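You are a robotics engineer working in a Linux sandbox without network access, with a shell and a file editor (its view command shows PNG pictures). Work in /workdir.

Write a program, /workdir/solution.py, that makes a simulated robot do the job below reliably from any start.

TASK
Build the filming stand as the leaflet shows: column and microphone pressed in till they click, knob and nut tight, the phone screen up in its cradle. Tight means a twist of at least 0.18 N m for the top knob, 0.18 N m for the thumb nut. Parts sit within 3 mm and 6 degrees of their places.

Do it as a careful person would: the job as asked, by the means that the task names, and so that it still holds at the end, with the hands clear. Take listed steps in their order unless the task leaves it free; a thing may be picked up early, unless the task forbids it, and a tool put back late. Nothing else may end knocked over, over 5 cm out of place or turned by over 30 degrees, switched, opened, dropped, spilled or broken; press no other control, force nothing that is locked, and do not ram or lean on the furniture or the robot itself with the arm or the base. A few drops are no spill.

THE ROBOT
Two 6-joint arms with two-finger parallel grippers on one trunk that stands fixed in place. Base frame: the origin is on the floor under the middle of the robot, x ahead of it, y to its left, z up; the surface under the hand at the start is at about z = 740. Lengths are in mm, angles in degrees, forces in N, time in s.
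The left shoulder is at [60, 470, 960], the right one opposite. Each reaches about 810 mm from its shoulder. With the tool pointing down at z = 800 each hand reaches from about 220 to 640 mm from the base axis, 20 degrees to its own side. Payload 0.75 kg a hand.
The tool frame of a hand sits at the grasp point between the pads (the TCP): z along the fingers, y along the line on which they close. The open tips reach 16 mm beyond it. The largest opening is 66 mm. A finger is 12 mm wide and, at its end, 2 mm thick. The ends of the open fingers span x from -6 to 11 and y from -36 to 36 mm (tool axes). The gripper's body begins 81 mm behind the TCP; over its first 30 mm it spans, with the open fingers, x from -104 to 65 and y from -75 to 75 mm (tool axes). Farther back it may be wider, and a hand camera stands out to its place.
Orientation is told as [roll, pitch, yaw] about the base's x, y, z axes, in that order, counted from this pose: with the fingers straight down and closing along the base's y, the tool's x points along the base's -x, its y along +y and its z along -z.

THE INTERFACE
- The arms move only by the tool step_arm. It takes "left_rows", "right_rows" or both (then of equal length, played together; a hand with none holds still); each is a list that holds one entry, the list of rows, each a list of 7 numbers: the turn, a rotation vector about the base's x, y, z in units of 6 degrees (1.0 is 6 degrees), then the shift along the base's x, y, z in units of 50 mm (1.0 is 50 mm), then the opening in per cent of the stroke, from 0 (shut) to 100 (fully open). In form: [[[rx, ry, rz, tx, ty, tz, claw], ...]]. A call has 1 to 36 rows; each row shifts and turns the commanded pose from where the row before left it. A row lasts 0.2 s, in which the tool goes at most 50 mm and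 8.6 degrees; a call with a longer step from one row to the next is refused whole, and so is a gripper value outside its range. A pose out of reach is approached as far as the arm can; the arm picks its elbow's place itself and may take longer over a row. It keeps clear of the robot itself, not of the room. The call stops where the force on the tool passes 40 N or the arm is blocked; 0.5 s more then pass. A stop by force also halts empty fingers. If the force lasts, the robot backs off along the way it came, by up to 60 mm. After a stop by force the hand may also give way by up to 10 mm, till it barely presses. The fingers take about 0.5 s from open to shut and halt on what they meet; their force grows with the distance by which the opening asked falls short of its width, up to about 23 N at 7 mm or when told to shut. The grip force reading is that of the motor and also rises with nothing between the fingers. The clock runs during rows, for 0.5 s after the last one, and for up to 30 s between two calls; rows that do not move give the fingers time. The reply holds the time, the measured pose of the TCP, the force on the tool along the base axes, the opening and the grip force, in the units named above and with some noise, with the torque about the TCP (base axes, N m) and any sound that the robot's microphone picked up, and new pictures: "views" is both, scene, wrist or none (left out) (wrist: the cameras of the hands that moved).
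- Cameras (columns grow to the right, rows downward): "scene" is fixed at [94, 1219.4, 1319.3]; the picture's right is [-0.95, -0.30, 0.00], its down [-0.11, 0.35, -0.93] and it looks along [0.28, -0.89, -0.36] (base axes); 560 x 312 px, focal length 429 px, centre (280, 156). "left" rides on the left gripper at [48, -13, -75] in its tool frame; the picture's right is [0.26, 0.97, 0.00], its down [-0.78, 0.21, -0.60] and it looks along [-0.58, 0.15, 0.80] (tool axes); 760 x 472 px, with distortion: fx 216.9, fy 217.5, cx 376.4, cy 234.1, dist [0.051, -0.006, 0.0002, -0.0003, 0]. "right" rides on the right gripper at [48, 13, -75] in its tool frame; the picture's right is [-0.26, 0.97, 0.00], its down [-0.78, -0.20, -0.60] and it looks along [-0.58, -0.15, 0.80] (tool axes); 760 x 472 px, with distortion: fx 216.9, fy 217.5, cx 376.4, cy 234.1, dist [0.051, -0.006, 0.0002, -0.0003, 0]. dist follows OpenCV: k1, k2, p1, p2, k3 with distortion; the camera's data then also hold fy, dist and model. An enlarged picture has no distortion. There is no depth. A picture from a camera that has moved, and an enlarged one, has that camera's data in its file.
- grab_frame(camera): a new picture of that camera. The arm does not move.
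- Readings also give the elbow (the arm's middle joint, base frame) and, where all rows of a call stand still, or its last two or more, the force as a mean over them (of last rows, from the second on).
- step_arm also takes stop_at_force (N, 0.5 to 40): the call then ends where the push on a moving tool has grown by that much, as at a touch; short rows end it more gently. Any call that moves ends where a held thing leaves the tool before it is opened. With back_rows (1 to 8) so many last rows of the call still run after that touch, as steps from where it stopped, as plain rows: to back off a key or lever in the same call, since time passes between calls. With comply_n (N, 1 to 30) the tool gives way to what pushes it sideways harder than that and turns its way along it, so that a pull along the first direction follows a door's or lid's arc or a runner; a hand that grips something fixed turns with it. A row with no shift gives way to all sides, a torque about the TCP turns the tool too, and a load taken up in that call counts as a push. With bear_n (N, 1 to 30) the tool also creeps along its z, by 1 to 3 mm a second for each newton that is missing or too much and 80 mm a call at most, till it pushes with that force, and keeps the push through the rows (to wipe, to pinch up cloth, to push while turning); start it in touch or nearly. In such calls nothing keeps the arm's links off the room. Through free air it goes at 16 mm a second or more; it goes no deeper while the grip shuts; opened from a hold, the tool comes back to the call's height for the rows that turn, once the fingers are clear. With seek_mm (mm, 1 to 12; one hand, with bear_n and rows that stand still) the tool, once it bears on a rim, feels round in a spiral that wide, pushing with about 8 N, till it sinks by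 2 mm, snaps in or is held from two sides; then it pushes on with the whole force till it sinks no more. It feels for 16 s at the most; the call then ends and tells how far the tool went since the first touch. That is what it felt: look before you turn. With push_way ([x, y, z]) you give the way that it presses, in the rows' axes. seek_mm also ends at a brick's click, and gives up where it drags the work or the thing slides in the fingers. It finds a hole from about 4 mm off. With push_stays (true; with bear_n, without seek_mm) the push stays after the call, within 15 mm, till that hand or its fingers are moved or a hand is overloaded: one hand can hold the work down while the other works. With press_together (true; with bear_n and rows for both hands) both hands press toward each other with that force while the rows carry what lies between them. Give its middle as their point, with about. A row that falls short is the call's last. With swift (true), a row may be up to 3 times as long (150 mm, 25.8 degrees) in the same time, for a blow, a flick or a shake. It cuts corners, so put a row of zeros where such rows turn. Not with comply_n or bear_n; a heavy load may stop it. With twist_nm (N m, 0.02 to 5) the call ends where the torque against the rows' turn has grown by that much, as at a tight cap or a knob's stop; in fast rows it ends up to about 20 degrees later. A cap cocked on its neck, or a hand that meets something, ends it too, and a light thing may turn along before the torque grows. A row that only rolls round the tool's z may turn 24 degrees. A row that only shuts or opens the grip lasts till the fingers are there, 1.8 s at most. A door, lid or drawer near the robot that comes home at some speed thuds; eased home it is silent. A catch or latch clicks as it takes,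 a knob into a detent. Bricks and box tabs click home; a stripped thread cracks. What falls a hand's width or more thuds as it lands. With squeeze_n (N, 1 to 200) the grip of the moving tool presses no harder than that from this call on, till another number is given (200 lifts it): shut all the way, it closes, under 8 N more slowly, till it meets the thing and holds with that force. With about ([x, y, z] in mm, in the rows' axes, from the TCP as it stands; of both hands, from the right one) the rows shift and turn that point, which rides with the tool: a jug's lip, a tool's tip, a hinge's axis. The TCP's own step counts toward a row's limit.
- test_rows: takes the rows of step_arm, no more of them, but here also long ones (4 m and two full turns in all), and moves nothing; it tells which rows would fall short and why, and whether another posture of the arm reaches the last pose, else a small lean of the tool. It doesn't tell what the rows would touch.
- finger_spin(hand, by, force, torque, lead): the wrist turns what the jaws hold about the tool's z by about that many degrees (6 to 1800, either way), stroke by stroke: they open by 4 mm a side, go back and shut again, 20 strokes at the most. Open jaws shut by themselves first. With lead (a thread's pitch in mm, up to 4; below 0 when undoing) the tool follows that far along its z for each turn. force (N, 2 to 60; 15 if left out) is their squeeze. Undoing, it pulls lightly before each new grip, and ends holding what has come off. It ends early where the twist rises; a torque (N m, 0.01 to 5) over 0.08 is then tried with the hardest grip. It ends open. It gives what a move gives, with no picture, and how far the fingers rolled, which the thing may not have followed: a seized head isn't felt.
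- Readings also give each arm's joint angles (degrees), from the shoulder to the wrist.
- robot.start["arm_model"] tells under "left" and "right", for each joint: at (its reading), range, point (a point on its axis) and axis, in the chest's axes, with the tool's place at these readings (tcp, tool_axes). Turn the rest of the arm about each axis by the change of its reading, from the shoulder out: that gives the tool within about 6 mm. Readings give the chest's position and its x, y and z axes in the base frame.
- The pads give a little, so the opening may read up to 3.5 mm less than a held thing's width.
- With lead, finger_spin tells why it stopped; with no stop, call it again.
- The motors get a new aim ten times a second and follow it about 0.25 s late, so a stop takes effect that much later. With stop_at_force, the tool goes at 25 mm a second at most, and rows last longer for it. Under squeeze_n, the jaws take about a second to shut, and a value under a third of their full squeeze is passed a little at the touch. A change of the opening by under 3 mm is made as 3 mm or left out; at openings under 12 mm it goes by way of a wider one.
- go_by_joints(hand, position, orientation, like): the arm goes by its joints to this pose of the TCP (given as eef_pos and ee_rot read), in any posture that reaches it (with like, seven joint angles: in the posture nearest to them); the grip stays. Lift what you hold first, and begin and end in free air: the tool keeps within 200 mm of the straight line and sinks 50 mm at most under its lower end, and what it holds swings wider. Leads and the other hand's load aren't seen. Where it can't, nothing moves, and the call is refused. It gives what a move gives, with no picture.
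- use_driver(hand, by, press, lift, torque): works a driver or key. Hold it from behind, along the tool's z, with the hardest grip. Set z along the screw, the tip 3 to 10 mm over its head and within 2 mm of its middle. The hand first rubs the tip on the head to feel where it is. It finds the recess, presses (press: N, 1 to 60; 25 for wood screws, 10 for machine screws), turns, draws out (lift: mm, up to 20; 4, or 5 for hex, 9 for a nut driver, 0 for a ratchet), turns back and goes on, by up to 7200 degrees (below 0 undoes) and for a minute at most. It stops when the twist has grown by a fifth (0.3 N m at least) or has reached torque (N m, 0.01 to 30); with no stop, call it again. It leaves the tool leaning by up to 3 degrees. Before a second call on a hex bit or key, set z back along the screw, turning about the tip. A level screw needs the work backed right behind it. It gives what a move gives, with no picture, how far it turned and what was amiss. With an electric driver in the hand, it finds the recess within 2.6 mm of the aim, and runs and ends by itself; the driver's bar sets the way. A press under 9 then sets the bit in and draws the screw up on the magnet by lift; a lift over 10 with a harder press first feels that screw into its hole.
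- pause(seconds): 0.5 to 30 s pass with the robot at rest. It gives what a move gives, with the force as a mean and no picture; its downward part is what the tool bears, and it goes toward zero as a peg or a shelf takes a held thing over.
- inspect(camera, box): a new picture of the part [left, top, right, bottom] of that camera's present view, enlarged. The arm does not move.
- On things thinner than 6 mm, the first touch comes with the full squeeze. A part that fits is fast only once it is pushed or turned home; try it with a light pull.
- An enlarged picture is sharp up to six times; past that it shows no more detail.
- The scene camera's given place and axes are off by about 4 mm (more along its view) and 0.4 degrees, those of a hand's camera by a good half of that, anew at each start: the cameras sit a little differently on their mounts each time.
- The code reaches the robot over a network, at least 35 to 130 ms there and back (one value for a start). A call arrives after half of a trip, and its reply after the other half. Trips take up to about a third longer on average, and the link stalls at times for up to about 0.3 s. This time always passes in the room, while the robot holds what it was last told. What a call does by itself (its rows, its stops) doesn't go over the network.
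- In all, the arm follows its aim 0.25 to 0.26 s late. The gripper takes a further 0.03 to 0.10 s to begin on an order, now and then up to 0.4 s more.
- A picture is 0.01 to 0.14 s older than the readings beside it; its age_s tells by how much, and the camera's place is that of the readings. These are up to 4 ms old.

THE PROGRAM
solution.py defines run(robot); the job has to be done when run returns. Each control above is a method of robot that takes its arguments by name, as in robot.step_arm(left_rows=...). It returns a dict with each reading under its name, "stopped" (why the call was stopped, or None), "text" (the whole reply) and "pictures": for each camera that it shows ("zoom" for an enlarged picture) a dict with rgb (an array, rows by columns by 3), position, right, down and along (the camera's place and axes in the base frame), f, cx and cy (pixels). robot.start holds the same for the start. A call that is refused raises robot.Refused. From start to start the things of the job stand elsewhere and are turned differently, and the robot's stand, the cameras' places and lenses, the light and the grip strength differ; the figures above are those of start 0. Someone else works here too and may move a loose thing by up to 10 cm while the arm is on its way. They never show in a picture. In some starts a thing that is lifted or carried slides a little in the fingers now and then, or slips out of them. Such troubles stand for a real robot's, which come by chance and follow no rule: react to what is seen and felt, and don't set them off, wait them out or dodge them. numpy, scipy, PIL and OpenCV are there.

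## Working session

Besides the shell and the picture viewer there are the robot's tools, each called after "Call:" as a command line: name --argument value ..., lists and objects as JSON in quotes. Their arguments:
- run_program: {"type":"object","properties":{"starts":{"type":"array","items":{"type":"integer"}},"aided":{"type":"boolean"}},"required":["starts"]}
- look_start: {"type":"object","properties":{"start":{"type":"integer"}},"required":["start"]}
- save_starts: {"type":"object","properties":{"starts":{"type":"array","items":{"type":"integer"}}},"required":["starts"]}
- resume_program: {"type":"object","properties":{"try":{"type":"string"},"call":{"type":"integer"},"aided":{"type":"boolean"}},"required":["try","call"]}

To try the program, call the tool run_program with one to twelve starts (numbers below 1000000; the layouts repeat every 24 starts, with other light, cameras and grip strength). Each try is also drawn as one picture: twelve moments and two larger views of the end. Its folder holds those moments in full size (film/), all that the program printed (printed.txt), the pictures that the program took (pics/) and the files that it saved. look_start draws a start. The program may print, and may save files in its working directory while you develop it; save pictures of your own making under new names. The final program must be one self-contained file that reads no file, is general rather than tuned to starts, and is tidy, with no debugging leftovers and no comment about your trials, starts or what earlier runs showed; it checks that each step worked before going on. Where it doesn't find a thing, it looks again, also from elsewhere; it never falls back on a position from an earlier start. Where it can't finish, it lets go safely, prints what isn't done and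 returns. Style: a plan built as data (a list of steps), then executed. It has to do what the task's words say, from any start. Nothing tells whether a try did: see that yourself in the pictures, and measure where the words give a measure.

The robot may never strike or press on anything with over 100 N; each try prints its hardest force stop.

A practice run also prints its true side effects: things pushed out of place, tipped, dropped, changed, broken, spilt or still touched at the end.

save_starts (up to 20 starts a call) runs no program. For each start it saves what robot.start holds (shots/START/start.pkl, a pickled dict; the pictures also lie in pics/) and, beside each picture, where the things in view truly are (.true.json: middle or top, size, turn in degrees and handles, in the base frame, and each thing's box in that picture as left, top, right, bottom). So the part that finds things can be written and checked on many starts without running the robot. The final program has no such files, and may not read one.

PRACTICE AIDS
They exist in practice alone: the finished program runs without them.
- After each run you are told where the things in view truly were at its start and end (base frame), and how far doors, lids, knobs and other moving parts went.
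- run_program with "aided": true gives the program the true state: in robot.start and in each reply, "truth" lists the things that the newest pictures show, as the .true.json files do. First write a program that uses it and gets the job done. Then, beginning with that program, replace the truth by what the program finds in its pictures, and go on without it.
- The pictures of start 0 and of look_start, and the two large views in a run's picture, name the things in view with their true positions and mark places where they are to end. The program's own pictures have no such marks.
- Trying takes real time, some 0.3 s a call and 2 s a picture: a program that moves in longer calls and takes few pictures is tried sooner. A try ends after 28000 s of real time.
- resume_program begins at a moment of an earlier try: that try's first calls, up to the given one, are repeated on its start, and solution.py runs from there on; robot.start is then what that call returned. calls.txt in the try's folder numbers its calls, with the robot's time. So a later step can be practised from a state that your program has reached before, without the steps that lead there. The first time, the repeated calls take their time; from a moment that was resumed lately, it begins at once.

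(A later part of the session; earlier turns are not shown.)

```bash
cd /workdir && ls && cat final.sh && cat dv.sh && wc -l src/* && cat src/l_builder.py
```

```text
__pycache__
build.sh
dev
dv.sh
final.sh
lg.sh
old
pics
runs
shots
solution.py
src
start0
#!/bin/bash
# builds the clean solution.py: the sources without their logging lines
cd /workdir; ./build.sh >/dev/null; sed -i -E '/^ *note\(/d' solution.py; python3 -m py_compile solution.py && wc -l solution.py; grep -n "note(\|desc(\|open(" solution.py
#!/bin/bash
# usage: dv.sh LIMIT [RUN K] [skip list]
cd /workdir; if [ -n "$2" ] && [ "$2" != - ]; then R="('$2',$3)"; else R=None; fi
echo "LIMIT=$1; RESUME=$R; SKIP=[$4]" > dev/cfg.py; ./build.sh dev/hook.py dev/cfg.py dev/lim.py $5
   301 src/a_geom.py
   178 src/b_parts.py
   205 src/c_vision.py
    66 src/d_kin.py
   318 src/e_arm.py
    92 src/f_mat.py
   198 src/g_room.py
   191 src/h_search.py
   296 src/i_grasp.py
   195 src/j_scout.py
   143 src/k_fitting.py
   458 src/l_builder.py
    72 src/m_plan.py
  2713 total
# ---------------------------------------------------------------------------
# Handling parts
# ---------------------------------------------------------------------------
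class Hands:
    def __init__(self, room, scout):
        self.room, self.scout, self.latest = room, scout, None

    @property
    def holder(self):
        return next((arm for arm in self.room.arms if arm.held), None)

    def approach(self, hold, goal):
        """Takes the tool of a hold to a pose, with the other arm out of its way."""
        arm, q, self.latest = hold.arm, hold.arm.joints(goal), hold
        postures = np.vstack([hold.postures, np.linspace(arm.q, np.nan_to_num(q), 6)])
        room = clearance(arm.movers(postures, Arm.STROKE, arm.load), arm.other.bodies, 40)
        if room.min() > 25 or arm.other.hold:
            with suppress(Blocked):
                return self.room.travel(arm, q, hold.opening)
        if not arm.other.hold:
            self.scout.park(arm.other)
        self.room.travel(arm, q, hold.opening)

    def sight(self, arm, part, hold):
        """Measures afresh where a part lies that the open hand is near."""
        if part in self.room.built:
            merits = self.scout.study([arm], part, apply(part.world @ hold.grasp, PINCH), 45, (5, 3, 1.5, 0.8))
            found = merits[part] > FAIR_FIT
        else:
            found = self.scout.look_at(arm, part)
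        if not found:
            raise Trouble(f"the {part.name} is not where it was")

    def reach_for(self, part, hold):
        """Brings the open fingers round a part; returns False if it proves to lie the other way round."""
        arm = hold.arm
        self.approach(hold, shifted(part.world @ hold.grasp, BACK_OFF * hold.way))
        self.sight(arm, part, hold)
        if part.world[:3, 2] @ hold.part.T[:3, 2] < 0:
            return False
        goal, arm.hold = part.world @ hold.grasp, hold
        for distance, pace in ((22, 10), (8, 6), (0, 4)):
            arm.glide(shifted(goal, distance * hold.way), pace)
        if norm(apply(arm.hand.T, PINCH) - apply(goal, PINCH)) > 1.4 and norm(arm.settle(goal, 1.2, 3, hold.way)) > 4:
            raise Trouble(f"the fingers don't get round the {part.name}")
        return True

    def shut(self, arm):
        arm.grip(0)
        if not arm.hold.narrowest - 4 < arm.width < arm.hold.width + 4:
            raise Trouble(f"the {arm.hold.part.name} is not between the fingers")

    def withdraw(self, arm):
        """Lets go and draws the hand back."""
        hold, part = arm.hold, arm.held
        arm.relax()
        if part:
            part.attach(None)
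            arm.held = None
            arm.lag.reload()
        arm.grip(hold.opening)
        arm.glide(shifted(arm.hand.T, BACK_OFF * hold.way), 8)
        arm.relax()
        arm.hold = None

    def pick(self, part, hold):
        """Lifts a part that the open fingers are round."""
        arm = hold.arm
        seen = apply(inv(arm.hand.T) @ part.world, hold.grasp[:3, 3])
        self.shut(arm)
        part.parent, part.T, arm.held = arm.hand, shifted(inv(hold.grasp), seen * (1, 0, 1)), part
        arm.lag.reload()
        arm.glide(shifted(arm.hand.T, hold.height * Z), 8)
        arm.hold = None

    def sits_right(self, hold):
        """Whether the held part lies in the fingers as the hold has it, so that the hold is within reach."""
        arm, part = hold.arm, hold.arm.held
        if arm.width < hold.narrowest - 5 or not self.scout.look_at_load(arm):
            raise Trouble(f"the {part.name} has slipped")
        slip = part.T @ hold.grasp
        ends = arm.joints(shifted(hold.part.T @ inv(part.T), np.outer((hold.drop, hold.height), Z)))
        return norm(apply(slip, PINCH) - PINCH) < 4.5 and norm(turn_of(slip)) < 8 and leeway(ends).min() > -3

    def carry(self, part, first, last):
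        """Brings a part over its next place; returns False if it lies otherwise than the holds have it."""
        picked = not first.arm.held
        if picked:
            if not self.reach_for(part, first):
                return False
            self.pick(part, first)
        part.T = part.T @ first.grasp @ inv(last.grasp)
        if picked and not self.sits_right(last):
            return False
        self.approach(last, shifted(last.part.T @ inv(part.T), last.height * Z))
        return self.sits_right(last)

    def set_down(self, hold):
        arm, part = hold.arm, hold.arm.held
        goal, arm.hold = hold.part.T @ inv(part.T), hold
        arm.glide(shifted(goal, 8 * Z), 8)
        arm.glide(shifted(goal, -3 * Z), 3, free=False)
        self.withdraw(arm)
        part.T = hold.part.T
        if not self.scout.look_at(arm, part):
            raise Trouble(f"the {part.name} didn't stay where it was set down")

    def put_away(self, arm):
        """Sets down what an arm holds, wherever there is room."""
        part = arm.held
        if part is None:
            return
        holds = best_detour(part, [Held(arm)], [], self.room, self.room, True)[1]
        if holds is None:
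            raise Trouble(f"there is no room to set the {part.name} down")
        first, last = holds
        part.T = part.T @ first.grasp @ inv(last.grasp)
        self.approach(last, shifted(last.part.T @ inv(part.T), LIFT * Z))
        self.set_down(last)

    def secure(self, arm):
        """Sets down what an arm holds unless it is seen to be held firmly."""
        self.room.check_load(arm)
        if arm.held and not (self.scout.look_at_load(arm) and Held(arm).is_firm):
            self.put_away(arm)

    def touch(self, part, hold):
        """Lays the hand on a built part, ready to press; returns the tool's pose."""
        self.reach_for(part, hold)
        self.shut(hold.arm)
        if hold.width == 0:
            hold.arm.glide(shifted(hold.arm.hand.T, -6 * Z), 2, free=False)
        return hold.arm.hand.T

    def back_out(self, arm):
        """Frees an arm from whatever it was at, keeping what it still holds."""
        self.room.check_load(arm)
        if arm.held and arm.hold:
            arm.glide(shifted(arm.hand.T, self.room.lift_for(arm.held, 0) * Z), 4, free=False)
        elif arm.hold:
            self.withdraw(arm)
        arm.hold = None
        arm.sync()


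class Screwing:
    """A part on its thread, with the open fingers round it."""
    SHORT_STROKES = (22, 30, 14)

    def __init__(self, hands, seat, part, hold, twist):
        self.hands, self.seat, self.part, self.hold, self.twist = hands, seat, part, hold, twist
        self.height, self.unwatched, self.aside = gap(seat, part.T)[2], 0.0, None
        self.origin = self.place_by_readings()

    def place_by_readings(self):
        return tool_pose(self.hold.arm.joints(self.part.world @ self.hold.grasp))[:2, 3]

    def stroke(self, angle):
        part, hold = self.part, self.hold
        return hold.arm.stroke(part.world, part.world @ hold.grasp, min(angle, self.twist), hold.opening)

    def sight(self):
        part, hold = self.part, self.hold
        self.hands.sight(hold.arm, part, hold)
        note("drift", self.place_by_readings() - self.origin)
        if not norm(self.place_by_readings() - self.origin) < 9:
            raise Trouble(f"the stand gives way as the {part.name} is turned")
        hold.arm.glide(part.world @ hold.grasp, 4)
        self.height, self.unwatched, self.aside = gap(self.seat, part.T)[2], 0.0, None

    def turn(self, angle):
        """One stroke with the hardest grip; returns its torque. After two turns, or a stroke that pulls the hand
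        aside unlike the one before, the part is looked at afresh."""
        self.hands.shut(self.hold.arm)
        before, (torque, self.aside) = self.aside, self.stroke(angle)
        self.height, self.unwatched = self.height - PITCH * angle / 360, self.unwatched + angle
        self.part.T = self.hands.scout.seats[self.part] = shifted(self.seat, max(self.height, 0) * Z)
        if self.unwatched > 720 or (before is not None and norm(self.aside - before) > 3.5):
            self.sight()
        return torque

    def run_down(self):
        """Turns the part in long strokes till it is all but down."""
        torques = []
        while self.height > 0.8 and (len(torques) < 3 or torques[-1] < np.median(torques) + 0.12):
            if len(torques) * self.twist / 360 * PITCH > 20:
                raise Trouble(f"the {self.part.name} doesn't go down its thread")
            torques.append(self.turn(self.twist))
            note("screw", self.height, torques[-1] - np.median(torques))

    def pull_tight(self, least):
        """Turns on in short strokes till three have met well over the least twist. The longer the part holds against
        the fingers, the less over it need be. The joints' friction, measured with open fingers, is left out."""
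        self.sight()
        friction, twists = np.median([self.stroke(angle)[0] for angle in self.SHORT_STROKES]), np.zeros(0)
        while len(twists) < 90 and (twists > 0.1).sum() < 30:
            twists = np.append(twists, self.turn(self.SHORT_STROKES[len(twists) % 3]) - friction)
            note("screw", self.height, twists[-1], "short")
            if (twists > least + max(0.08 - 0.004 * (twists > 0.1).sum(), 0)).sum() >= 3:
                return
        raise Trouble(f"the {self.part.name} doesn't get tight")


# ---------------------------------------------------------------------------
# Carrying out the steps
# ---------------------------------------------------------------------------
class Builder:
    TWISTS = (75, 50, 32, 20)

    def __init__(self, robot):
        arms = []
        for side in ("right", "left"):
            Arm(robot, side, arms)
        self.room = Room(arms)
        self.scout = Scout(robot, self.room)
        self.hands = Hands(self.room, self.scout)
        self.placed, self.watchers, self.foreseen, self.clicks = {}, arms, False, 0

    def carry_out(self, step):
        """Does a step; after any trouble it looks round afresh and tries again, another way."""
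        self.room.shunned = []
        for attempt in range(8):
            try:
                if attempt:
                    self.recover()
                return getattr(self, step.action)(step)
            except (Trouble, ValueError) as trouble:
                print(f"Trouble in '{step.action} {step.part}': {trouble}")
        raise Trouble(f"'{step.action} {step.part}' failed again and again")

    def with_each_arm(self, action):
        for arm in sorted(self.room.arms, key=lambda arm: -arm.hand.place[2]):
            with suppress(Trouble):
                action(arm)

    def recover(self):
        """Frees the hands, sets down a part that they hold badly, and finds all things afresh."""
        hands = self.hands
        self.room.shunned += [hands.latest] * bool(hands.latest)
        hands.latest, self.foreseen, self.watchers = None, False, []
        self.with_each_arm(hands.back_out)
        self.with_each_arm(hands.secure)
        self.with_each_arm(self.scout.park)
        self.scout.take_stock()
        if hands.holder:
            hands.secure(hands.holder)

    def retire(self):
        """Leaves the hands empty and clear of the work."""
        for action in (self.hands.back_out, self.hands.put_away, self.hands.back_out, self.scout.park):
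            self.with_each_arm(action)

    # Fitting

    def seats(self, room, step, part, arms, grasps=None, headroom=20):
        return [Holds(room, arm, part, room.seat(step)[1], step.clear + headroom, drop, step.twist, grasps)
                for arm in arms for drop in {0, step.drop}]

    def picks(self, room, part, manner="square"):
        return [Holds(room, arm, part, part.world, room.lift_for(part), grasps=grasps_of(part.name, manner))
                for arm in room.arms]

    def foresee(self, steps):
        """Sets aside the parts that the stand will hem in before their turn comes."""
        room, then = self.room, copy(self.room)
        then.things, then.built = list(room.things), list(room.built)
        for step in steps:
            if step.action != "fit" or step in self.placed:
                continue
            for part in then.loose(step.part)[:1]:
                if norm(part.place - room.built[0].place) < 240:
                    before, after = (min(best_carry(p)[0] for p in self.picks(r, part)) for r in (room, then))
                    if after > max(before + 40, 70):
                        holds = best_detour(part, self.picks(room, part), self.seats(then, step, part, room.arms),
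                                            room, then)[1]
                        note("ASIDE", part.name, before, after, holds and holds[1].part.place)
                        if holds:
                            if self.hands.carry(part, *holds):
                                self.hands.set_down(holds[1])
                            else:
                                self.hands.put_away(holds[0].arm)
                then.things.remove(part)
            then.built.append(Body(step.part, SHAPES[step.part], then.seat(step)[1]))
            then.things.append(then.built[-1])
        self.foreseen = True

    def legs(self, step, part, at_a_pinch):
        """Ways for a part's next leg: each a cost, two holds and whether it ends in the seat.

        At a pinch it comes lower over its seat, goes a longer way round or, if square, is fetched by its corners."""
        room, holder, headroom = self.room, self.hands.holder, 10 if at_a_pinch else 20
        picks = [Held(holder)] if holder else self.picks(room, part)
        seats = self.seats(room, step, part, room.arms, None, headroom)
        direct = self.seats(room, step, part, [holder], picks[0].grasps, headroom) if holder else seats
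        options = [(*best_carry(a, b), True) for a in picks for b in direct if a.arm is b.arm]
        if holder and not picks[0].is_firm:
            options = [(cost + 300, *rest) for cost, *rest in options]
        least = min(option[0] for option in options)
        if least > 130:
            if at_a_pinch and not holder and KINDS[part.name][1] == 90:
                picks += self.picks(room, part, "askew")
            cost, holds = best_detour(part, picks, seats, room, room, least == np.inf)
            if at_a_pinch and least == cost == np.inf:
                cost, holds = long_detour(part, picks, seats, room)
            options.append((cost + 40, holds, False))
        return options

    def choose(self, step):
        """The part for a step, the two holds of its next leg and whether that leg ends in its seat."""
        holder = self.hands.holder
        parts = [holder.held] if holder else self.room.loose(step.part)
        if not parts:
            raise Trouble(f"the {step.part} is nowhere to be seen")
        for at_a_pinch in (False, True):
            options = [(*leg, part) for part in parts for leg in self.legs(step, part, at_a_pinch)]
            _, holds, final, part = min(options, key=lambda option: option[0])
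            if holds:
                return part, holds, final
        raise Trouble(f"no hand can bring the {step.part} to its place")

    def bring(self, step):
        """Takes the step's part one leg of its way: into its seat, or to where a better grip can be had."""
        hands, room = self.hands, self.room
        part, (first, last), final = self.choose(step)
        if not hands.carry(part, first, last):
            return
        if not final:
            return hands.set_down(last)
        fitting = Fitting(self.scout, step, room.seat(step)[0], last)
        last.arm.hold, self.clicks = last, sum(arm.clicks for arm in room.arms)
        height = fitting.run()
        hands.withdraw(last.arm)
        self.lodge(step, part, height, fitting.watchers)

    def lodge(self, step, part, height, watchers):
        """Notes that a part has been left so high over its seat, and which arms' cameras look at it."""
        part.parent, part.T = self.room.seat(step)[0], shifted(pose(step.seat), height * Z)
        self.placed[step], self.scout.seats[part], self.watchers = part, part.T, watchers
        self.room.built.append(part)

    def is_seated(self, step):
        """Checks the part that was let go in a step. If it doesn't sit right, it counts as loose again."""
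        part = self.placed[step]
        miss = self.scout.gauge(step, part, self.watchers)
        note("GAUGE", step.part, miss)
        there = miss is not None and miss[2] > -3.5
        if there and norm(miss[:2]) < 2.2 and miss[2] < step.proud + 2 and np.abs(miss[3:5]).max() < 4:
            self.scout.seats[part] = shifted(pose(step.seat), miss[2] * Z * (step.proud > 0))
            return True
        self.room.built.remove(self.placed.pop(step))
        part.attach(None)
        if not there:
            self.room.things.remove(part)
            raise Trouble(f"the {step.part} is not in its seat")
        return False

    def has_fallen_in(self, step):
        """Whether a part that is missing has dropped from the fingers into its seat."""
        due = sum(later.action == "fit" and later.part == step.part for later in PLAN[PLAN.index(step):])
        if step not in self.placed and len(self.room.loose(step.part)) < due:
            self.room.things.append(Body(step.part, SHAPES[step.part]))
            self.lodge(step, self.room.things[-1], step.proud, [])
            with suppress(Trouble):
                return self.is_seated(step)
        return False

    def fit(self, step):
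        hands = self.hands
        if hands.holder and hands.holder.held.name != step.part:
            hands.put_away(hands.holder)
        if not hands.holder and self.has_fallen_in(step):
            return
        if not self.foreseen and not hands.holder:
            self.foresee(PLAN[PLAN.index(step):])
        for _ in range(9):
            if step not in self.placed:
                self.bring(step)
            if step in self.placed and self.is_seated(step):
                return
        raise Trouble(f"the {step.part} doesn't get to its seat")

    # Pressing and tightening

    def fitted(self, step):
        """The step before this one and the part that was fitted in it, which is checked afresh after a trouble."""
        fitting = PLAN[PLAN.index(step) - 1]
        if not self.watchers:
            self.fit(fitting)
        return fitting, self.placed[fitting]

    def press(self, step):
        """Presses a part down, harder and harder, till it clicks."""
        room, (fitting, part) = self.room, self.fitted(step)

        def clicked():
            return sum(arm.clicks for arm in room.arms) > self.clicks

        if not clicked():
            grasps = grasps_of(part.name, "pressing")
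            options = [Holds(room, arm, part, part.world, 0, grasps=grasps) for arm in room.arms]
            holds = min(map(best_carry, options), key=lambda option: option[0])[1]
            if holds is None:
                raise Trouble(f"no hand can press the {part.name}")
            arm, start = holds[0].arm, self.hands.touch(part, holds[0])
            if step.lead:
                arm.glide(part.world @ spin(2, 2 * step.lead - yaw_of(part.T)) @ holds[0].grasp, 2, free=False)
                start = arm.hand.T
            for force in range(4, 32, 3):
                sunk = arm.bear_down(start, force)
                note("press", force, sunk, arm.force, arm.width)
                if clicked() or sunk > 10 or norm(arm.force) > 32:
                    break
            self.hands.withdraw(arm)
        if not clicked():
            raise Trouble(f"the {part.name} didn't click")
        part.T = self.scout.seats[part] = pose(fitting.seat, spin(2, step.lead))

    def choose_turn(self, part, seat, height):
        """A hold for turning a part, the angle of its strokes, and a hold by which the other hand steadies the base."""
        room, base, found = self.room, self.room.built[0], {}
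        options = [(arm, twist) for arm in room.arms for twist in self.TWISTS]

        def surcharge(i):
            arm, twist = options[i]
            cost, turns = best_carry(Holds(room, arm, part, seat, height, twist=twist, margin=5))
            if turns is None:
                return np.inf
            swept = [Body("arm", shape, T) for shape, poses in arm.movers(turns[0].postures[::2], turns[0].opening)
                     for T in poses]
            more, braces = best_carry(Holds(room, arm.other, base, base.world, 25, keep_off=swept,
                                            grasps=grasps_of("base", "pressing")))
            found[i] = turns[0], twist, braces and braces[0]
            return cost + more

        i = cheapest([3000 / twist for _, twist in options], surcharge, 40)
        if i is None:
            raise Trouble(f"no hand can turn the {part.name}")
        return found[i]

    def tighten(self, step):
        """Screws a part down while the other hand holds the base down."""
        room, hands, (fitting, part) = self.room, self.hands, self.fitted(step)
        hold, twist, brace = self.choose_turn(part, room.seat(fitting)[1], max(part.T[2, 3] - fitting.seat[2], 0))
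        note("TURN", desc(hold), twist, desc(brace), apply(brace.grasp, PINCH), part.T[2, 3] - fitting.seat[2])
        start = hands.touch(room.built[0], brace)
        for force in (7, 14, 21):
            brace.arm.bear_down(start, force)
        hands.reach_for(part, hold)
        screwing = Screwing(hands, pose(fitting.seat), part, hold, twist)
        screwing.run_down()
        screwing.pull_tight(step.torque)
        hands.withdraw(hold.arm)
        hands.withdraw(brace.arm)
        miss = self.scout.gauge(fitting, part, [hold.arm])
        note("GAUGE", miss)
        if miss is None or miss[2] > 2:
            raise Trouble(f"the {part.name} is not down on its seat")
        self.with_each_arm(self.scout.park)
```

```bash
cd /workdir && cat src/e_arm.py src/k_fitting.py
```

```text
# ---------------------------------------------------------------------------
# One arm: its readings, its calibration, its camera and its soft joints
# ---------------------------------------------------------------------------
PINCH = np.array([3.6, 0.0, 11.0])


class Trouble(Exception):
    """Something did not go as planned; the step may be tried again."""


class Blocked(Trouble):
    """There is no free way for an arm; it has not moved."""


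def camera_pose(picture):
    axes = np.array([picture["right"], picture["down"], picture["along"]]).T
    return pose(picture["position"], Rotation.from_matrix(axes).as_matrix())


def orientation(angles):
    return pose(R=Rotation.from_euler("xyz", angles, degrees=True).as_matrix()) @ DOWN


class Shot:
    """Pictures from one posture of an arm, with a camera of their own that stays when the arm goes on."""

    def __init__(self, arm, views):
        self.arm, self.q, self.views = arm, arm.q, views
        self.camera = Body("camera", None, arm.camera.world)
        blinders = [Body(body.name, body.shape, inv(self.camera.T) @ body.world, self.camera)
                    for body in arm.blinders + [arm.held] * bool(arm.held)]
        for view in views:
            view.camera, view.blinders = self.camera, blinders

    @cached_property
    def unhidden(self):
        """A mask of the first view at a quarter of its size: 1 where the robot doesn't hide the table."""
        view = self.views[0]
        uv = np.stack(np.meshgrid(*(np.arange(0, n, 4) for n in view.size)), -1)
        hidden = view.hidden(view.ground(uv.reshape(-1, 2)), []).reshape(uv.shape[:2])
        return cv2.erode(np.float32(~hidden), None)

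    def sees(self, point, hiders):
        view = self.views[0]
        return view.inside(view.project(point), 8) and not view.hidden(point[None], hiders)[0]


class Lag:
    """How far the aims of soft joints must lie from where they are to be. It is learnt as the arm moves.

    Its terms: three weights that make the arm sag, then each joint's dead band, then what is left over."""
    STIFFNESS = np.radians([70, 300, 260, 58, 45, 12])

    def __init__(self):
        self.terms = np.array([16, 6, 2.1, 0.14, 0.72, 0.45, 0.2, 0.2, 0.1, 0, -0.1, 0.5, 0, -0.1, 0])
        self.doubt = np.diag([3, 1, 0.3, 0.05, 0.15, 0.12, 0.1, 0.1, 0.1, 0.1, 0.3, 0.5, 0.2, 0.2, 0.2]) ** 2

    def slopes(self, q, ways):
        sag = -weighing(q) / self.STIFFNESS[:, None]
        each = np.eye(6) + 0 * sag[..., :1]
        return np.concatenate([sag, each * np.asarray(ways)[..., None], each], -1)

    def aim(self, q, ways=0):
        """The aims for these postures, reached with the joints going these ways (-1 to 1)."""
        return q + self.slopes(q, ways) @ self.terms

    def learn(self, aim, q, ways, gone):
        """Takes in where an aim has brought the arm in free air, so many degrees from where it was."""
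        back, slopes = np.linalg.inv(jacobian(q)), self.slopes(q, ways)
        wander = 0.25 * back[:, :3]
        self.doubt[9:, 9:] += (wander @ wander.T + np.eye(6) * 0.05 ** 2) * min(0.05 + gone / 12, 3)
        slack = 0.07 + (1 - np.abs(ways)) * (self.terms[3:9] + 0.2)
        noise = back @ np.diag([0.7] * 3 + [0.1] * 3) ** 2 @ back.T + np.diag(slack ** 2)
        surprise, spread = aim - self.aim(q, ways), slopes @ self.doubt @ slopes.T + noise
        spread *= max(1, surprise @ np.linalg.solve(spread, surprise) / 30)
        gain = self.doubt @ slopes.T @ np.linalg.inv(spread)
        self.terms = self.terms + gain @ surprise
        self.terms[3:9] = self.terms[3:9].clip(0.03)
        self.doubt -= gain @ slopes @ self.doubt

    def reload(self):
        """The hand has taken up or let go of something."""
        self.doubt[2, 2] += 0.5 ** 2


class Arm:
    STROKE = 66.0
    # Standard deviations of the calibration's unknowns: the shoulder's pose, the joints' zeros, the camera's mount
    DOUBT = np.array([25, 25, 4, 0.7, 0.7, 3, 1.5, 0.7, 0.7, 3, 1.5, 4, 2, 2, 2, 0.25, 0.25, 0.25])

    def __init__(self, robot, side, pair):
        self.robot, self.side, self.pair = robot, side, pair
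        pair.append(self)
        self.sign = 1 if side == "right" else -1
        self.signs = np.array([self.sign, 1, 1, self.sign, 1, self.sign])
        model, chest = robot.start["arm_model"][side], np.array(robot.start["chest position"])
        self.shoulder = pose(chest + model["point"][1])
        tool = pose(chest + model["tcp"], Rotation.from_matrix(np.array(model["tool_axes"]).T).as_matrix())
        self.told_mount = inv(tool) @ camera_pose(robot.start["pictures"][side])
        self.lens = View(robot.start["pictures"][side], None)
        self.hand = Body("hand", palm_shape(self.sign))
        self.camera = Body("camera", None, self.told_mount, self.hand)
        self.fingers = [Body("finger", finger_shape(s), parent=self.hand) for s in (-1, 1)]
        self.links = [Body("upper arm", UPPER_ARM_SHAPE), Body("forearm", FOREARM_SHAPE)]
        self.told_root, self.errors, self.fixes = self.shoulder, np.zeros(18), []
        self.root, self.trim = self.shoulder, np.eye(4)
        self.held, self.hold, self.clicks, self.lag = None, None, 0, Lag()
        self.read(robot.start)
        self.aim, self.opening, self.astray = self.q.copy(), self.width, True

    @property
    def other(self):
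        return next(arm for arm in self.pair if arm is not self)

    @property
    def bodies(self):
        return [self.hand, *self.fingers, *self.links] + [self.held] * bool(self.held)

    @property
    def blinders(self):
        """The robot's bodies that may hide something from this arm's camera."""
        return self.fingers + self.other.bodies

    # Readings and calibration

    def read(self, reply):
        self.width, self.force = reply[self.side + "_width"], np.array(reply[self.side + "_contact_force"])
        self.moment = np.array(reply[self.side + "_moment"])
        self.q = np.delete(reply[self.side + "_joint angles"], 2) * self.signs
        self.refine(shifted(orientation(reply[self.side + "_ee_rot"]), reply[self.side + "_eef_pos"]), 0.1)

    def refine(self, tool, turn_noise):
        """Sharpens the joint readings by a reading of the tool's pose and moves the arm's bodies there."""
        J, weights = jacobian(self.q), 1 / np.array([0.07] * 3 + [turn_noise] * 3) ** 2
        miss = gap(self.shoulder @ tool_pose(self.q), tool)
        self.q = self.q + np.linalg.solve(J.T @ (J * weights[:, None]) + np.eye(6) / 0.2 ** 2, J.T @ (weights * miss))
        self.update()

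    def update(self):
        chain = self.frames(self.q)
        self.links[0].T, self.links[1].T, self.hand.T = chain[1], chain[2], chain[-1]
        for finger, s in zip(self.fingers, (-1, 1)):
            finger.T = pose(Y * s * self.width / 2)

    def frames(self, q):
        *joints, tool = frames(np.asarray(q) + self.errors[6:12])
        return [self.root @ T for T in joints + [tool @ self.trim]]

    def joints(self, T):
        """The readings at which the tool truly is at T."""
        return joints_for(inv(self.root) @ T @ inv(self.trim)) - self.errors[6:12]

    def movers(self, q, opening, load=None):
        """The arm's shapes with their poses in these postures; load is a shape with its pose in the hand."""
        chain = self.frames(np.atleast_2d(q))
        parts = [(self.hand.shape, np.eye(4))] + ([load] if load else [])
        parts += [(finger.shape, pose(Y * s * opening / 2)) for finger, s in zip(self.fingers, (-1, 1))]
        return [(shape, chain[-1] @ T) for shape, T in parts] + [(FOREARM_SHAPE, chain[2])]

    @property
    def load(self):
        return self.held and (self.held.shape, self.held.T)

    def camera_at(self, q, errors):
        return nudged(self.told_root, errors[:6]) @ tool_pose(q + errors[6:12]) @ nudged(self.told_mount, errors[12:])

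    def camera_slopes(self, q):
        here = self.camera_at(q, self.errors)
        return np.stack([gap(here, self.camera_at(q, self.errors + 0.01 * step)) * 100 for step in np.eye(18)], -1)

    def calibrate(self):
        """Finds the errors that explain where the camera was seen to be: fixes of readings, pose and covariance."""
        for robust in (False, False, True, True):
            H = np.diag(1 / self.DOUBT ** 2)
            g = -H @ self.errors
            if self.fixes:
                q, seen, spread = map(np.array, zip(*self.fixes))
                weights = np.linalg.inv(spread + np.diag([0.3] * 3 + [0.08] * 3) ** 2)
                slopes, miss = self.camera_slopes(q), gap(self.camera_at(q, self.errors), seen)
                weights /= 1 + np.einsum("ni,nij,nj->n", miss, weights, miss)[:, None, None] / 100 * robust
                H = H + np.einsum("nia,nij,njb->ab", slopes, weights, slopes)
                g = g + np.einsum("nia,nij,nj->a", slopes, weights, miss)
            self.errors = self.errors + np.linalg.solve(H, g)
        self.root, self.camera.T = nudged(self.told_root, self.errors[:6]), nudged(self.told_mount, self.errors[12:])
        self.trim = np.eye(4)
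        self.update()

    def keep_trim(self):
        """Takes the hand's pose, as a fit has left it, for true till the next long move."""
        self.trim = self.trim @ inv(self.frames(self.q)[-1]) @ self.hand.T

    # Pictures

    def picture(self, points=None):
        """The camera's whole view, or an enlarged one of these points."""
        if points is None:
            picture = self.robot.grab_frame(camera=self.side)["pictures"][self.side]
        else:
            size = self.lens.size
            uv = self.lens.pixels(apply(inv(self.camera.world), points)).clip(0, size)
            half = size / 2 * np.clip((np.ptp(uv, axis=0) / size).max() + 0.03, 1 / 6, 0.95)
            middle = ((uv.min(0) + uv.max(0)) / 2).clip(half, size - half)
            box = [int(v) for v in (*(middle - half), *(middle + half))]
            picture = self.robot.inspect(camera=self.side, box=box)["pictures"]["zoom"]
        self.refine(camera_pose(picture) @ inv(self.told_mount), 0.02)
        view = View(picture, self.camera)
        view.blinders = self.blinders
        return view

    # Motion

    def call(self, method, **arguments):
        try:
            reply = getattr(self.robot, method)(**arguments)
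        except self.robot.Refused as refusal:
            raise Trouble(f"the {self.side} arm refused a move ({refusal})") from refusal
        for arm in self.pair:
            arm.read(reply)
        self.clicks += len(re.findall("snap|click", "".join(re.findall("heard:.*", reply["text"]))))
        return reply

    def sync(self):
        """In free air: gives the arm an aim that is known exactly, a little over where it is."""
        aim = self.lag.aim(self.q) - (0, 3, 0, 0, 0, 0)
        T = self.shoulder @ tool_pose(aim)
        angles = Rotation.from_matrix((T @ DOWN)[:3, :3]).as_euler("xyz", degrees=True)
        with suppress(Trouble):
            reply = self.call("go_by_joints", hand=self.side, position=T[:3, 3].tolist(), orientation=angles.tolist(),
                              like=np.insert(aim * self.signs, 2, 0).tolist())
            self.astray = bool(reply["stopped"])
            self.aim = self.q.copy() if self.astray else aim

    def send(self, aims, openings=None):
        """Plays these joint aims, a row each, with these openings or with the one that the fingers have."""
        poses = tool_pose(np.vstack([self.aim, aims]))
        rows, openings = [], [self.opening] * len(aims) if openings is None else openings
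        for step, self.opening in zip(gap(poses[:-1], poses[1:]), openings):
            n = int(max(norm(step[:3]) / 48, norm(step[3:]) / 8.3)) + 1
            claw = float(np.clip(100 * self.opening / self.STROKE, 0, 100))
            rows += [[*(step[3:] / 6 / n).tolist(), *(step[:3] / 50 / n).tolist(), claw]] * n
        for start in range(0, len(rows), 36):
            reply = self.call("step_arm", **{self.side + "_rows": [rows[start:start + 36]]})
            if reply["stopped"]:
                self.aim, self.astray = self.q.copy(), True
                raise Trouble(f"the {self.side} arm was stopped ({reply['stopped']})")
        self.aim = np.array(aims[-1])

    def follow(self, path, free=True, openings=None):
        """Goes through these postures, a row each. In free air the lag is learnt."""
        start = self.q
        if leeway(path).min() < min(leeway(start), 0) - 4:
            raise Blocked(f"the {self.side} arm can't reach that far")
        ways = np.clip(np.diff(np.vstack([start, path]), axis=0) / 0.04, -1, 1)
        aims = self.lag.aim(path, ways)
        self.send(np.vstack([aims, aims[-1]]), None if openings is None else [*openings, openings[-1]])
        if free:
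            self.lag.learn(self.aim, self.q, ways[-1], norm((self.q - start) * (1, 1, 1, 0.5, 0.5, 0.2)))

    def trace(self, tools, pace, free=True):
        """Goes from the first of these poses through the others, at so many millimetres a row and no joint hurrying."""
        path, steps = self.joints(tools), np.linalg.norm(gap(tools[:-1], tools[1:]).reshape(-1, 2, 3), axis=2)
        rows = np.hstack([steps / (pace, min(0.75 * pace, 6)), np.abs(np.diff(path, axis=0)) / 7]).max(1)
        self.follow(paced(path, rows), free)

    def glide(self, goal, pace, free=True):
        """Goes straight to a pose."""
        self.trace(between(self.hand.T, goal, 12), pace, free)

    def settle(self, goal, tolerance, tries, way=Z):
        """Comes to a pose afresh from that way till the tool lies within the tolerance across it; returns the miss."""
        q = self.joints(goal)
        run_up, least = self.joints(shifted(goal, 6 * way)) - q, np.array([0.15, 0.35, 0.4, 0.35, 0.35, 0.3])
        outward = np.where(way @ self.root[:3, :3] @ jacobian(q)[:3] < 0, -1, 1)
        run_up = np.where(np.abs(run_up) < least, outward * least, run_up)
        for _ in range(tries):
            self.follow(q + np.outer((1, 1, 0.5, 0), run_up))
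            miss = apply(self.hand.T, PINCH) - apply(goal, PINCH)
            note("  try", miss, self.q - q, np.sign(run_up), q.round())
            if norm(np.cross(miss, way)) < tolerance and abs(miss @ way) < 1.6:
                break
        return miss

    def push(self, q, force):
        """How far beyond a posture the aim must lie for the fingertips to exert this force."""
        J, R = jacobian(q + self.errors[6:12]), self.root[:3, :3]
        torque = np.cross(self.hand.T[:3, :3] @ PINCH / 1000, force)
        return (np.degrees(J[:3].T @ (force @ R)) / 1000 + J[3:].T @ (torque @ R)) / Lag.STIFFNESS

    def bear_down(self, start, force):
        """Presses down where the tool touched at the pose start, stirring a little; returns how far it had sunk."""
        sunk = (apply(start, PINCH) - apply(self.hand.T, PINCH))[2]
        q = self.joints(shifted(start, -sunk * Z))
        if leeway(q) < -8:
            raise Trouble(f"the {self.side} arm can't reach that far")
        aim = self.lag.aim(q, np.sign(self.push(q, -Z)))
        self.send([aim + self.push(q, push) for push in (*circle(2, -force, n=4), -force * Z)])
        return sunk

    def relax(self):
        """Stays where it is and presses no more."""
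        self.send(np.linspace(self.aim, self.lag.aim(self.q), 4)[1:])

    def stroke(self, axis, start, angle, opening):
        """Turns the tool from the pose start clockwise about the z of a frame, opens it and goes back a little higher.

        Returns the torque that the turn met at its end, and how far the tool was then pulled aside."""
        tools = axis @ spin(2, np.linspace(0, -angle, int(angle / 3) + 2)) @ inv(axis) @ start
        tools = tools[:max(2, np.append(leeway(self.joints(tools)) > -3, False).argmin())]
        self.trace(shifted(tools, -Z), 8, free=False)
        lever = (self.hand.place - axis[:3, 3]) @ self.root[:3, :3] / 1000
        torque, aside = (self.moment + np.cross(lever, self.force))[2], gap(tools[-1], self.hand.T)[:2]
        note("stroke", torque, self.force, gap(tools[-1], self.hand.T).round(1), self.other.force, self.width)
        self.grip(opening)
        self.trace(shifted(tools, np.outer(np.minimum(np.arange(len(tools)), 2.5), Z))[::-1], 8)
        return torque, aside

    def grip(self, opening):
        self.send([self.aim], [opening])
# ---------------------------------------------------------------------------
# Bringing a held part into its seat
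# ---------------------------------------------------------------------------
class Fitting:
    """A held part over its seat. Heights count from the seat; offsets and leans are in the host's axes."""

    def __init__(self, scout, step, host, hold):
        self.scout, self.step, self.host, self.hold = scout, step, host, hold
        self.arm, self.part, self.watchers = hold.arm, hold.arm.held, [hold.arm]
        self.seat = pose(step.seat)

    def tool_at(self, height, offset=0 * Z, lean=0 * Z):
        return self.host.world @ nudged(self.seat, np.append(height * Z + offset, lean)) @ inv(self.part.T)

    @property
    def miss(self):
        return gap(self.seat, inv(self.host.world) @ self.part.world)

    @property
    def height(self):
        return self.miss[2]

    @property
    def mouth(self):
        return apply(self.host.world @ self.seat, (self.step.gate + self.step.clear) / 2 * Z)

    def post_watcher(self, camera):
        """Brings the other arm's camera to where it sees the seat from the side, across the sight from this pose."""
        room, arm, hold = self.scout.room, self.arm, self.hold
        points = self.mouth + np.vstack([circle(self.step.span / 3, z, n=6) for z in (2, 12)])
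        q = room.vantage(arm.other, points, [body for body in room.standing if body is not self.host],
                         arm.movers(hold.postures, hold.opening), unit(self.mouth - camera[:3, 3]))
        if q is not None:
            with suppress(Blocked):
                if np.abs(q - arm.other.q).max() > 0.5:
                    room.travel(arm.other, q)
                self.watchers = room.arms

    def check(self, radii=(3, 1.5, 0.8)):
        """Measures the part, which may have slid in the fingers, and the stand afresh; both must show."""
        study = partial(self.scout.study, self.watchers, self.host, self.mouth, self.step.span, radii)
        merits = study()
        if merits[self.part] < GOOD_FIT and self.scout.look_at_load(self.arm):
            merits = study()
        if min(merits.pop(self.part), max(merits.values())) < FAIR_FIT:
            raise Trouble(f"the {self.step.part} doesn't show clearly over its seat")

    def move(self, *stations):
        """Goes in touch through these stations (height, offset, lean), a millimetre or two a row."""
        tools = [self.arm.hand.T] + [self.tool_at(*station) for station in stations]
        self.arm.trace(np.vstack([between(a, b, 4) for a, b in zip(tools, tools[1:])]), 2, free=False)

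    def bearings(self):
        """The ways in which the part may lean, the easiest first."""
        room, step = self.scout.room, self.step
        ways = spin(2, step.bearings)[:, :3, 0]
        q = self.arm.joints(np.array([self.tool_at(step.gate, 0 * Z, LEAN * np.cross(Z, way)) for way in ways]))
        space = clearance(self.arm.movers(np.nan_to_num(q), self.arm.width), room.obstacles(), 10)
        costs = np.minimum(strain(q), 30) + crowding(space, 0, 10, 20) + np.where(leeway(q) > -2, 0, np.inf)
        return [ways[i] for i in np.argsort(costs) if np.isfinite(costs[i])]

    def drop_in(self, offset):
        gate = self.step.gate
        self.arm.settle(self.tool_at(gate + 1.5 + 2.2 * (self.step.clear > gate), offset), 0.8, 3)
        self.move((gate - 6, offset))

    def lean_in(self, way):
        """Leans the part so that its low side dips past the rim, draws that side to the wall and rights the part."""
        gate, girth, lean = self.step.gate, self.step.girth, LEAN * np.cross(Z, way)
        draw, dip = np.sign(girth) * way, abs(girth) * np.radians(LEAN)
        slack = np.clip(abs(girth) / 3, 1.1, 2.5)
        self.arm.glide(self.tool_at(gate + 8, 0 * Z, lean), 4)
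        self.arm.settle(self.tool_at(gate + dip + 1.5, -slack * draw, lean), 0.9, 3)
        self.move((gate - 3, -slack * draw, lean))
        note("dipped", self.miss, gate)
        self.move((gate - 3, 3 * draw, lean))
        note("drawn", self.miss)
        self.move((gate - 4, 2.5 * draw), (gate - 7, 0 * Z))

    def rock(self, level, reach, lean, twist=0.0):
        """Bears down toward a height while going round in a small circle, leaning outward and twisting to and fro."""
        stations = [(level, reach * way, lean * np.cross(Z, way) + (-1) ** i * twist * Z)
                    for i, way in enumerate(circle(1, 0, n=4))]
        self.move(*stations, (level,))

    def enter(self):
        """Gets the part past its gate, now straight and now leaning, rocks it where it all but goes in, and lowers it.

        If it then sticks just under the gate, an edge has caught on the rim, and it is lifted for another try."""
        step, arm = self.step, self.arm
        ways = self.bearings()
        for attempt in range(9):
            if attempt:
                arm.glide(self.tool_at(step.gate + 6), 4, free=False)
                if attempt % 3 == 0:
                    self.post_watcher(arm.other.camera.world)
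                self.check()
            with suppress(Blocked):
                if ways and (attempt % 3 != 0 if step.chamfered else attempt % 3 != 2):
                    way = ways.pop(0)
                    self.lean_in(way)
                    ways.append(way)
                else:
                    way = None
                    self.drop_in(0.25 * np.sqrt(attempt) * spin(2, 137.5 * attempt)[:3, 0])
                note("enter", attempt, way, "sank", step.gate - self.height, self.miss)
                if -2.2 <= self.height - step.gate < 1.5:
                    self.rock(step.gate - 6, 1.3, 0.8, 1.5)
                    note("enter", attempt, "rock", "sank", step.gate - self.height, self.miss)
            if self.height < step.gate - 2.2:
                self.slide()
                if self.height < max(step.gate - 4.5, step.proud + 2.4):
                    return
        raise Trouble(f"the {step.part} doesn't go in")

    def slide(self):
        """Lowers the part to where it is let go, rocking it where it sticks."""
        end, stride, stalls = self.hold.drop + self.step.proud, 6.0, 0
        while self.height > end + 1 and stalls <= self.step.rocks:
            start = self.height
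            level = max(start - stride, end - 3)
            if stride < 6:
                self.rock(level, 0.7, 0.6 + stalls / 5)
            else:
                self.arm.glide(self.tool_at(level), 5, free=False)
            note("slide", stride, level, self.miss)
            stuck = start - self.height < (start - level) / 2
            stride, stalls = (5.0, stalls + 1) if stuck else (min(2 * stride, 18), stalls)

    def run(self):
        """Returns how far over its seat the part will stay when it is let go."""
        step, arm = self.step, self.arm
        self.post_watcher(self.tool_at(step.clear + 5) @ arm.camera.T)
        self.check((5, 3, 1.5, 0.8))
        arm.glide(self.tool_at(step.clear + 6), 5)
        self.check()
        if step.clear > step.gate:
            arm.glide(self.tool_at(step.gate + 6), 5)
        self.enter()
        height = max(self.height, 0)
        if step.twist:
            arm.stroke(self.host.world @ self.seat, self.tool_at(height - 1), step.twist, self.hold.opening)
        return min(height, step.proud)
```

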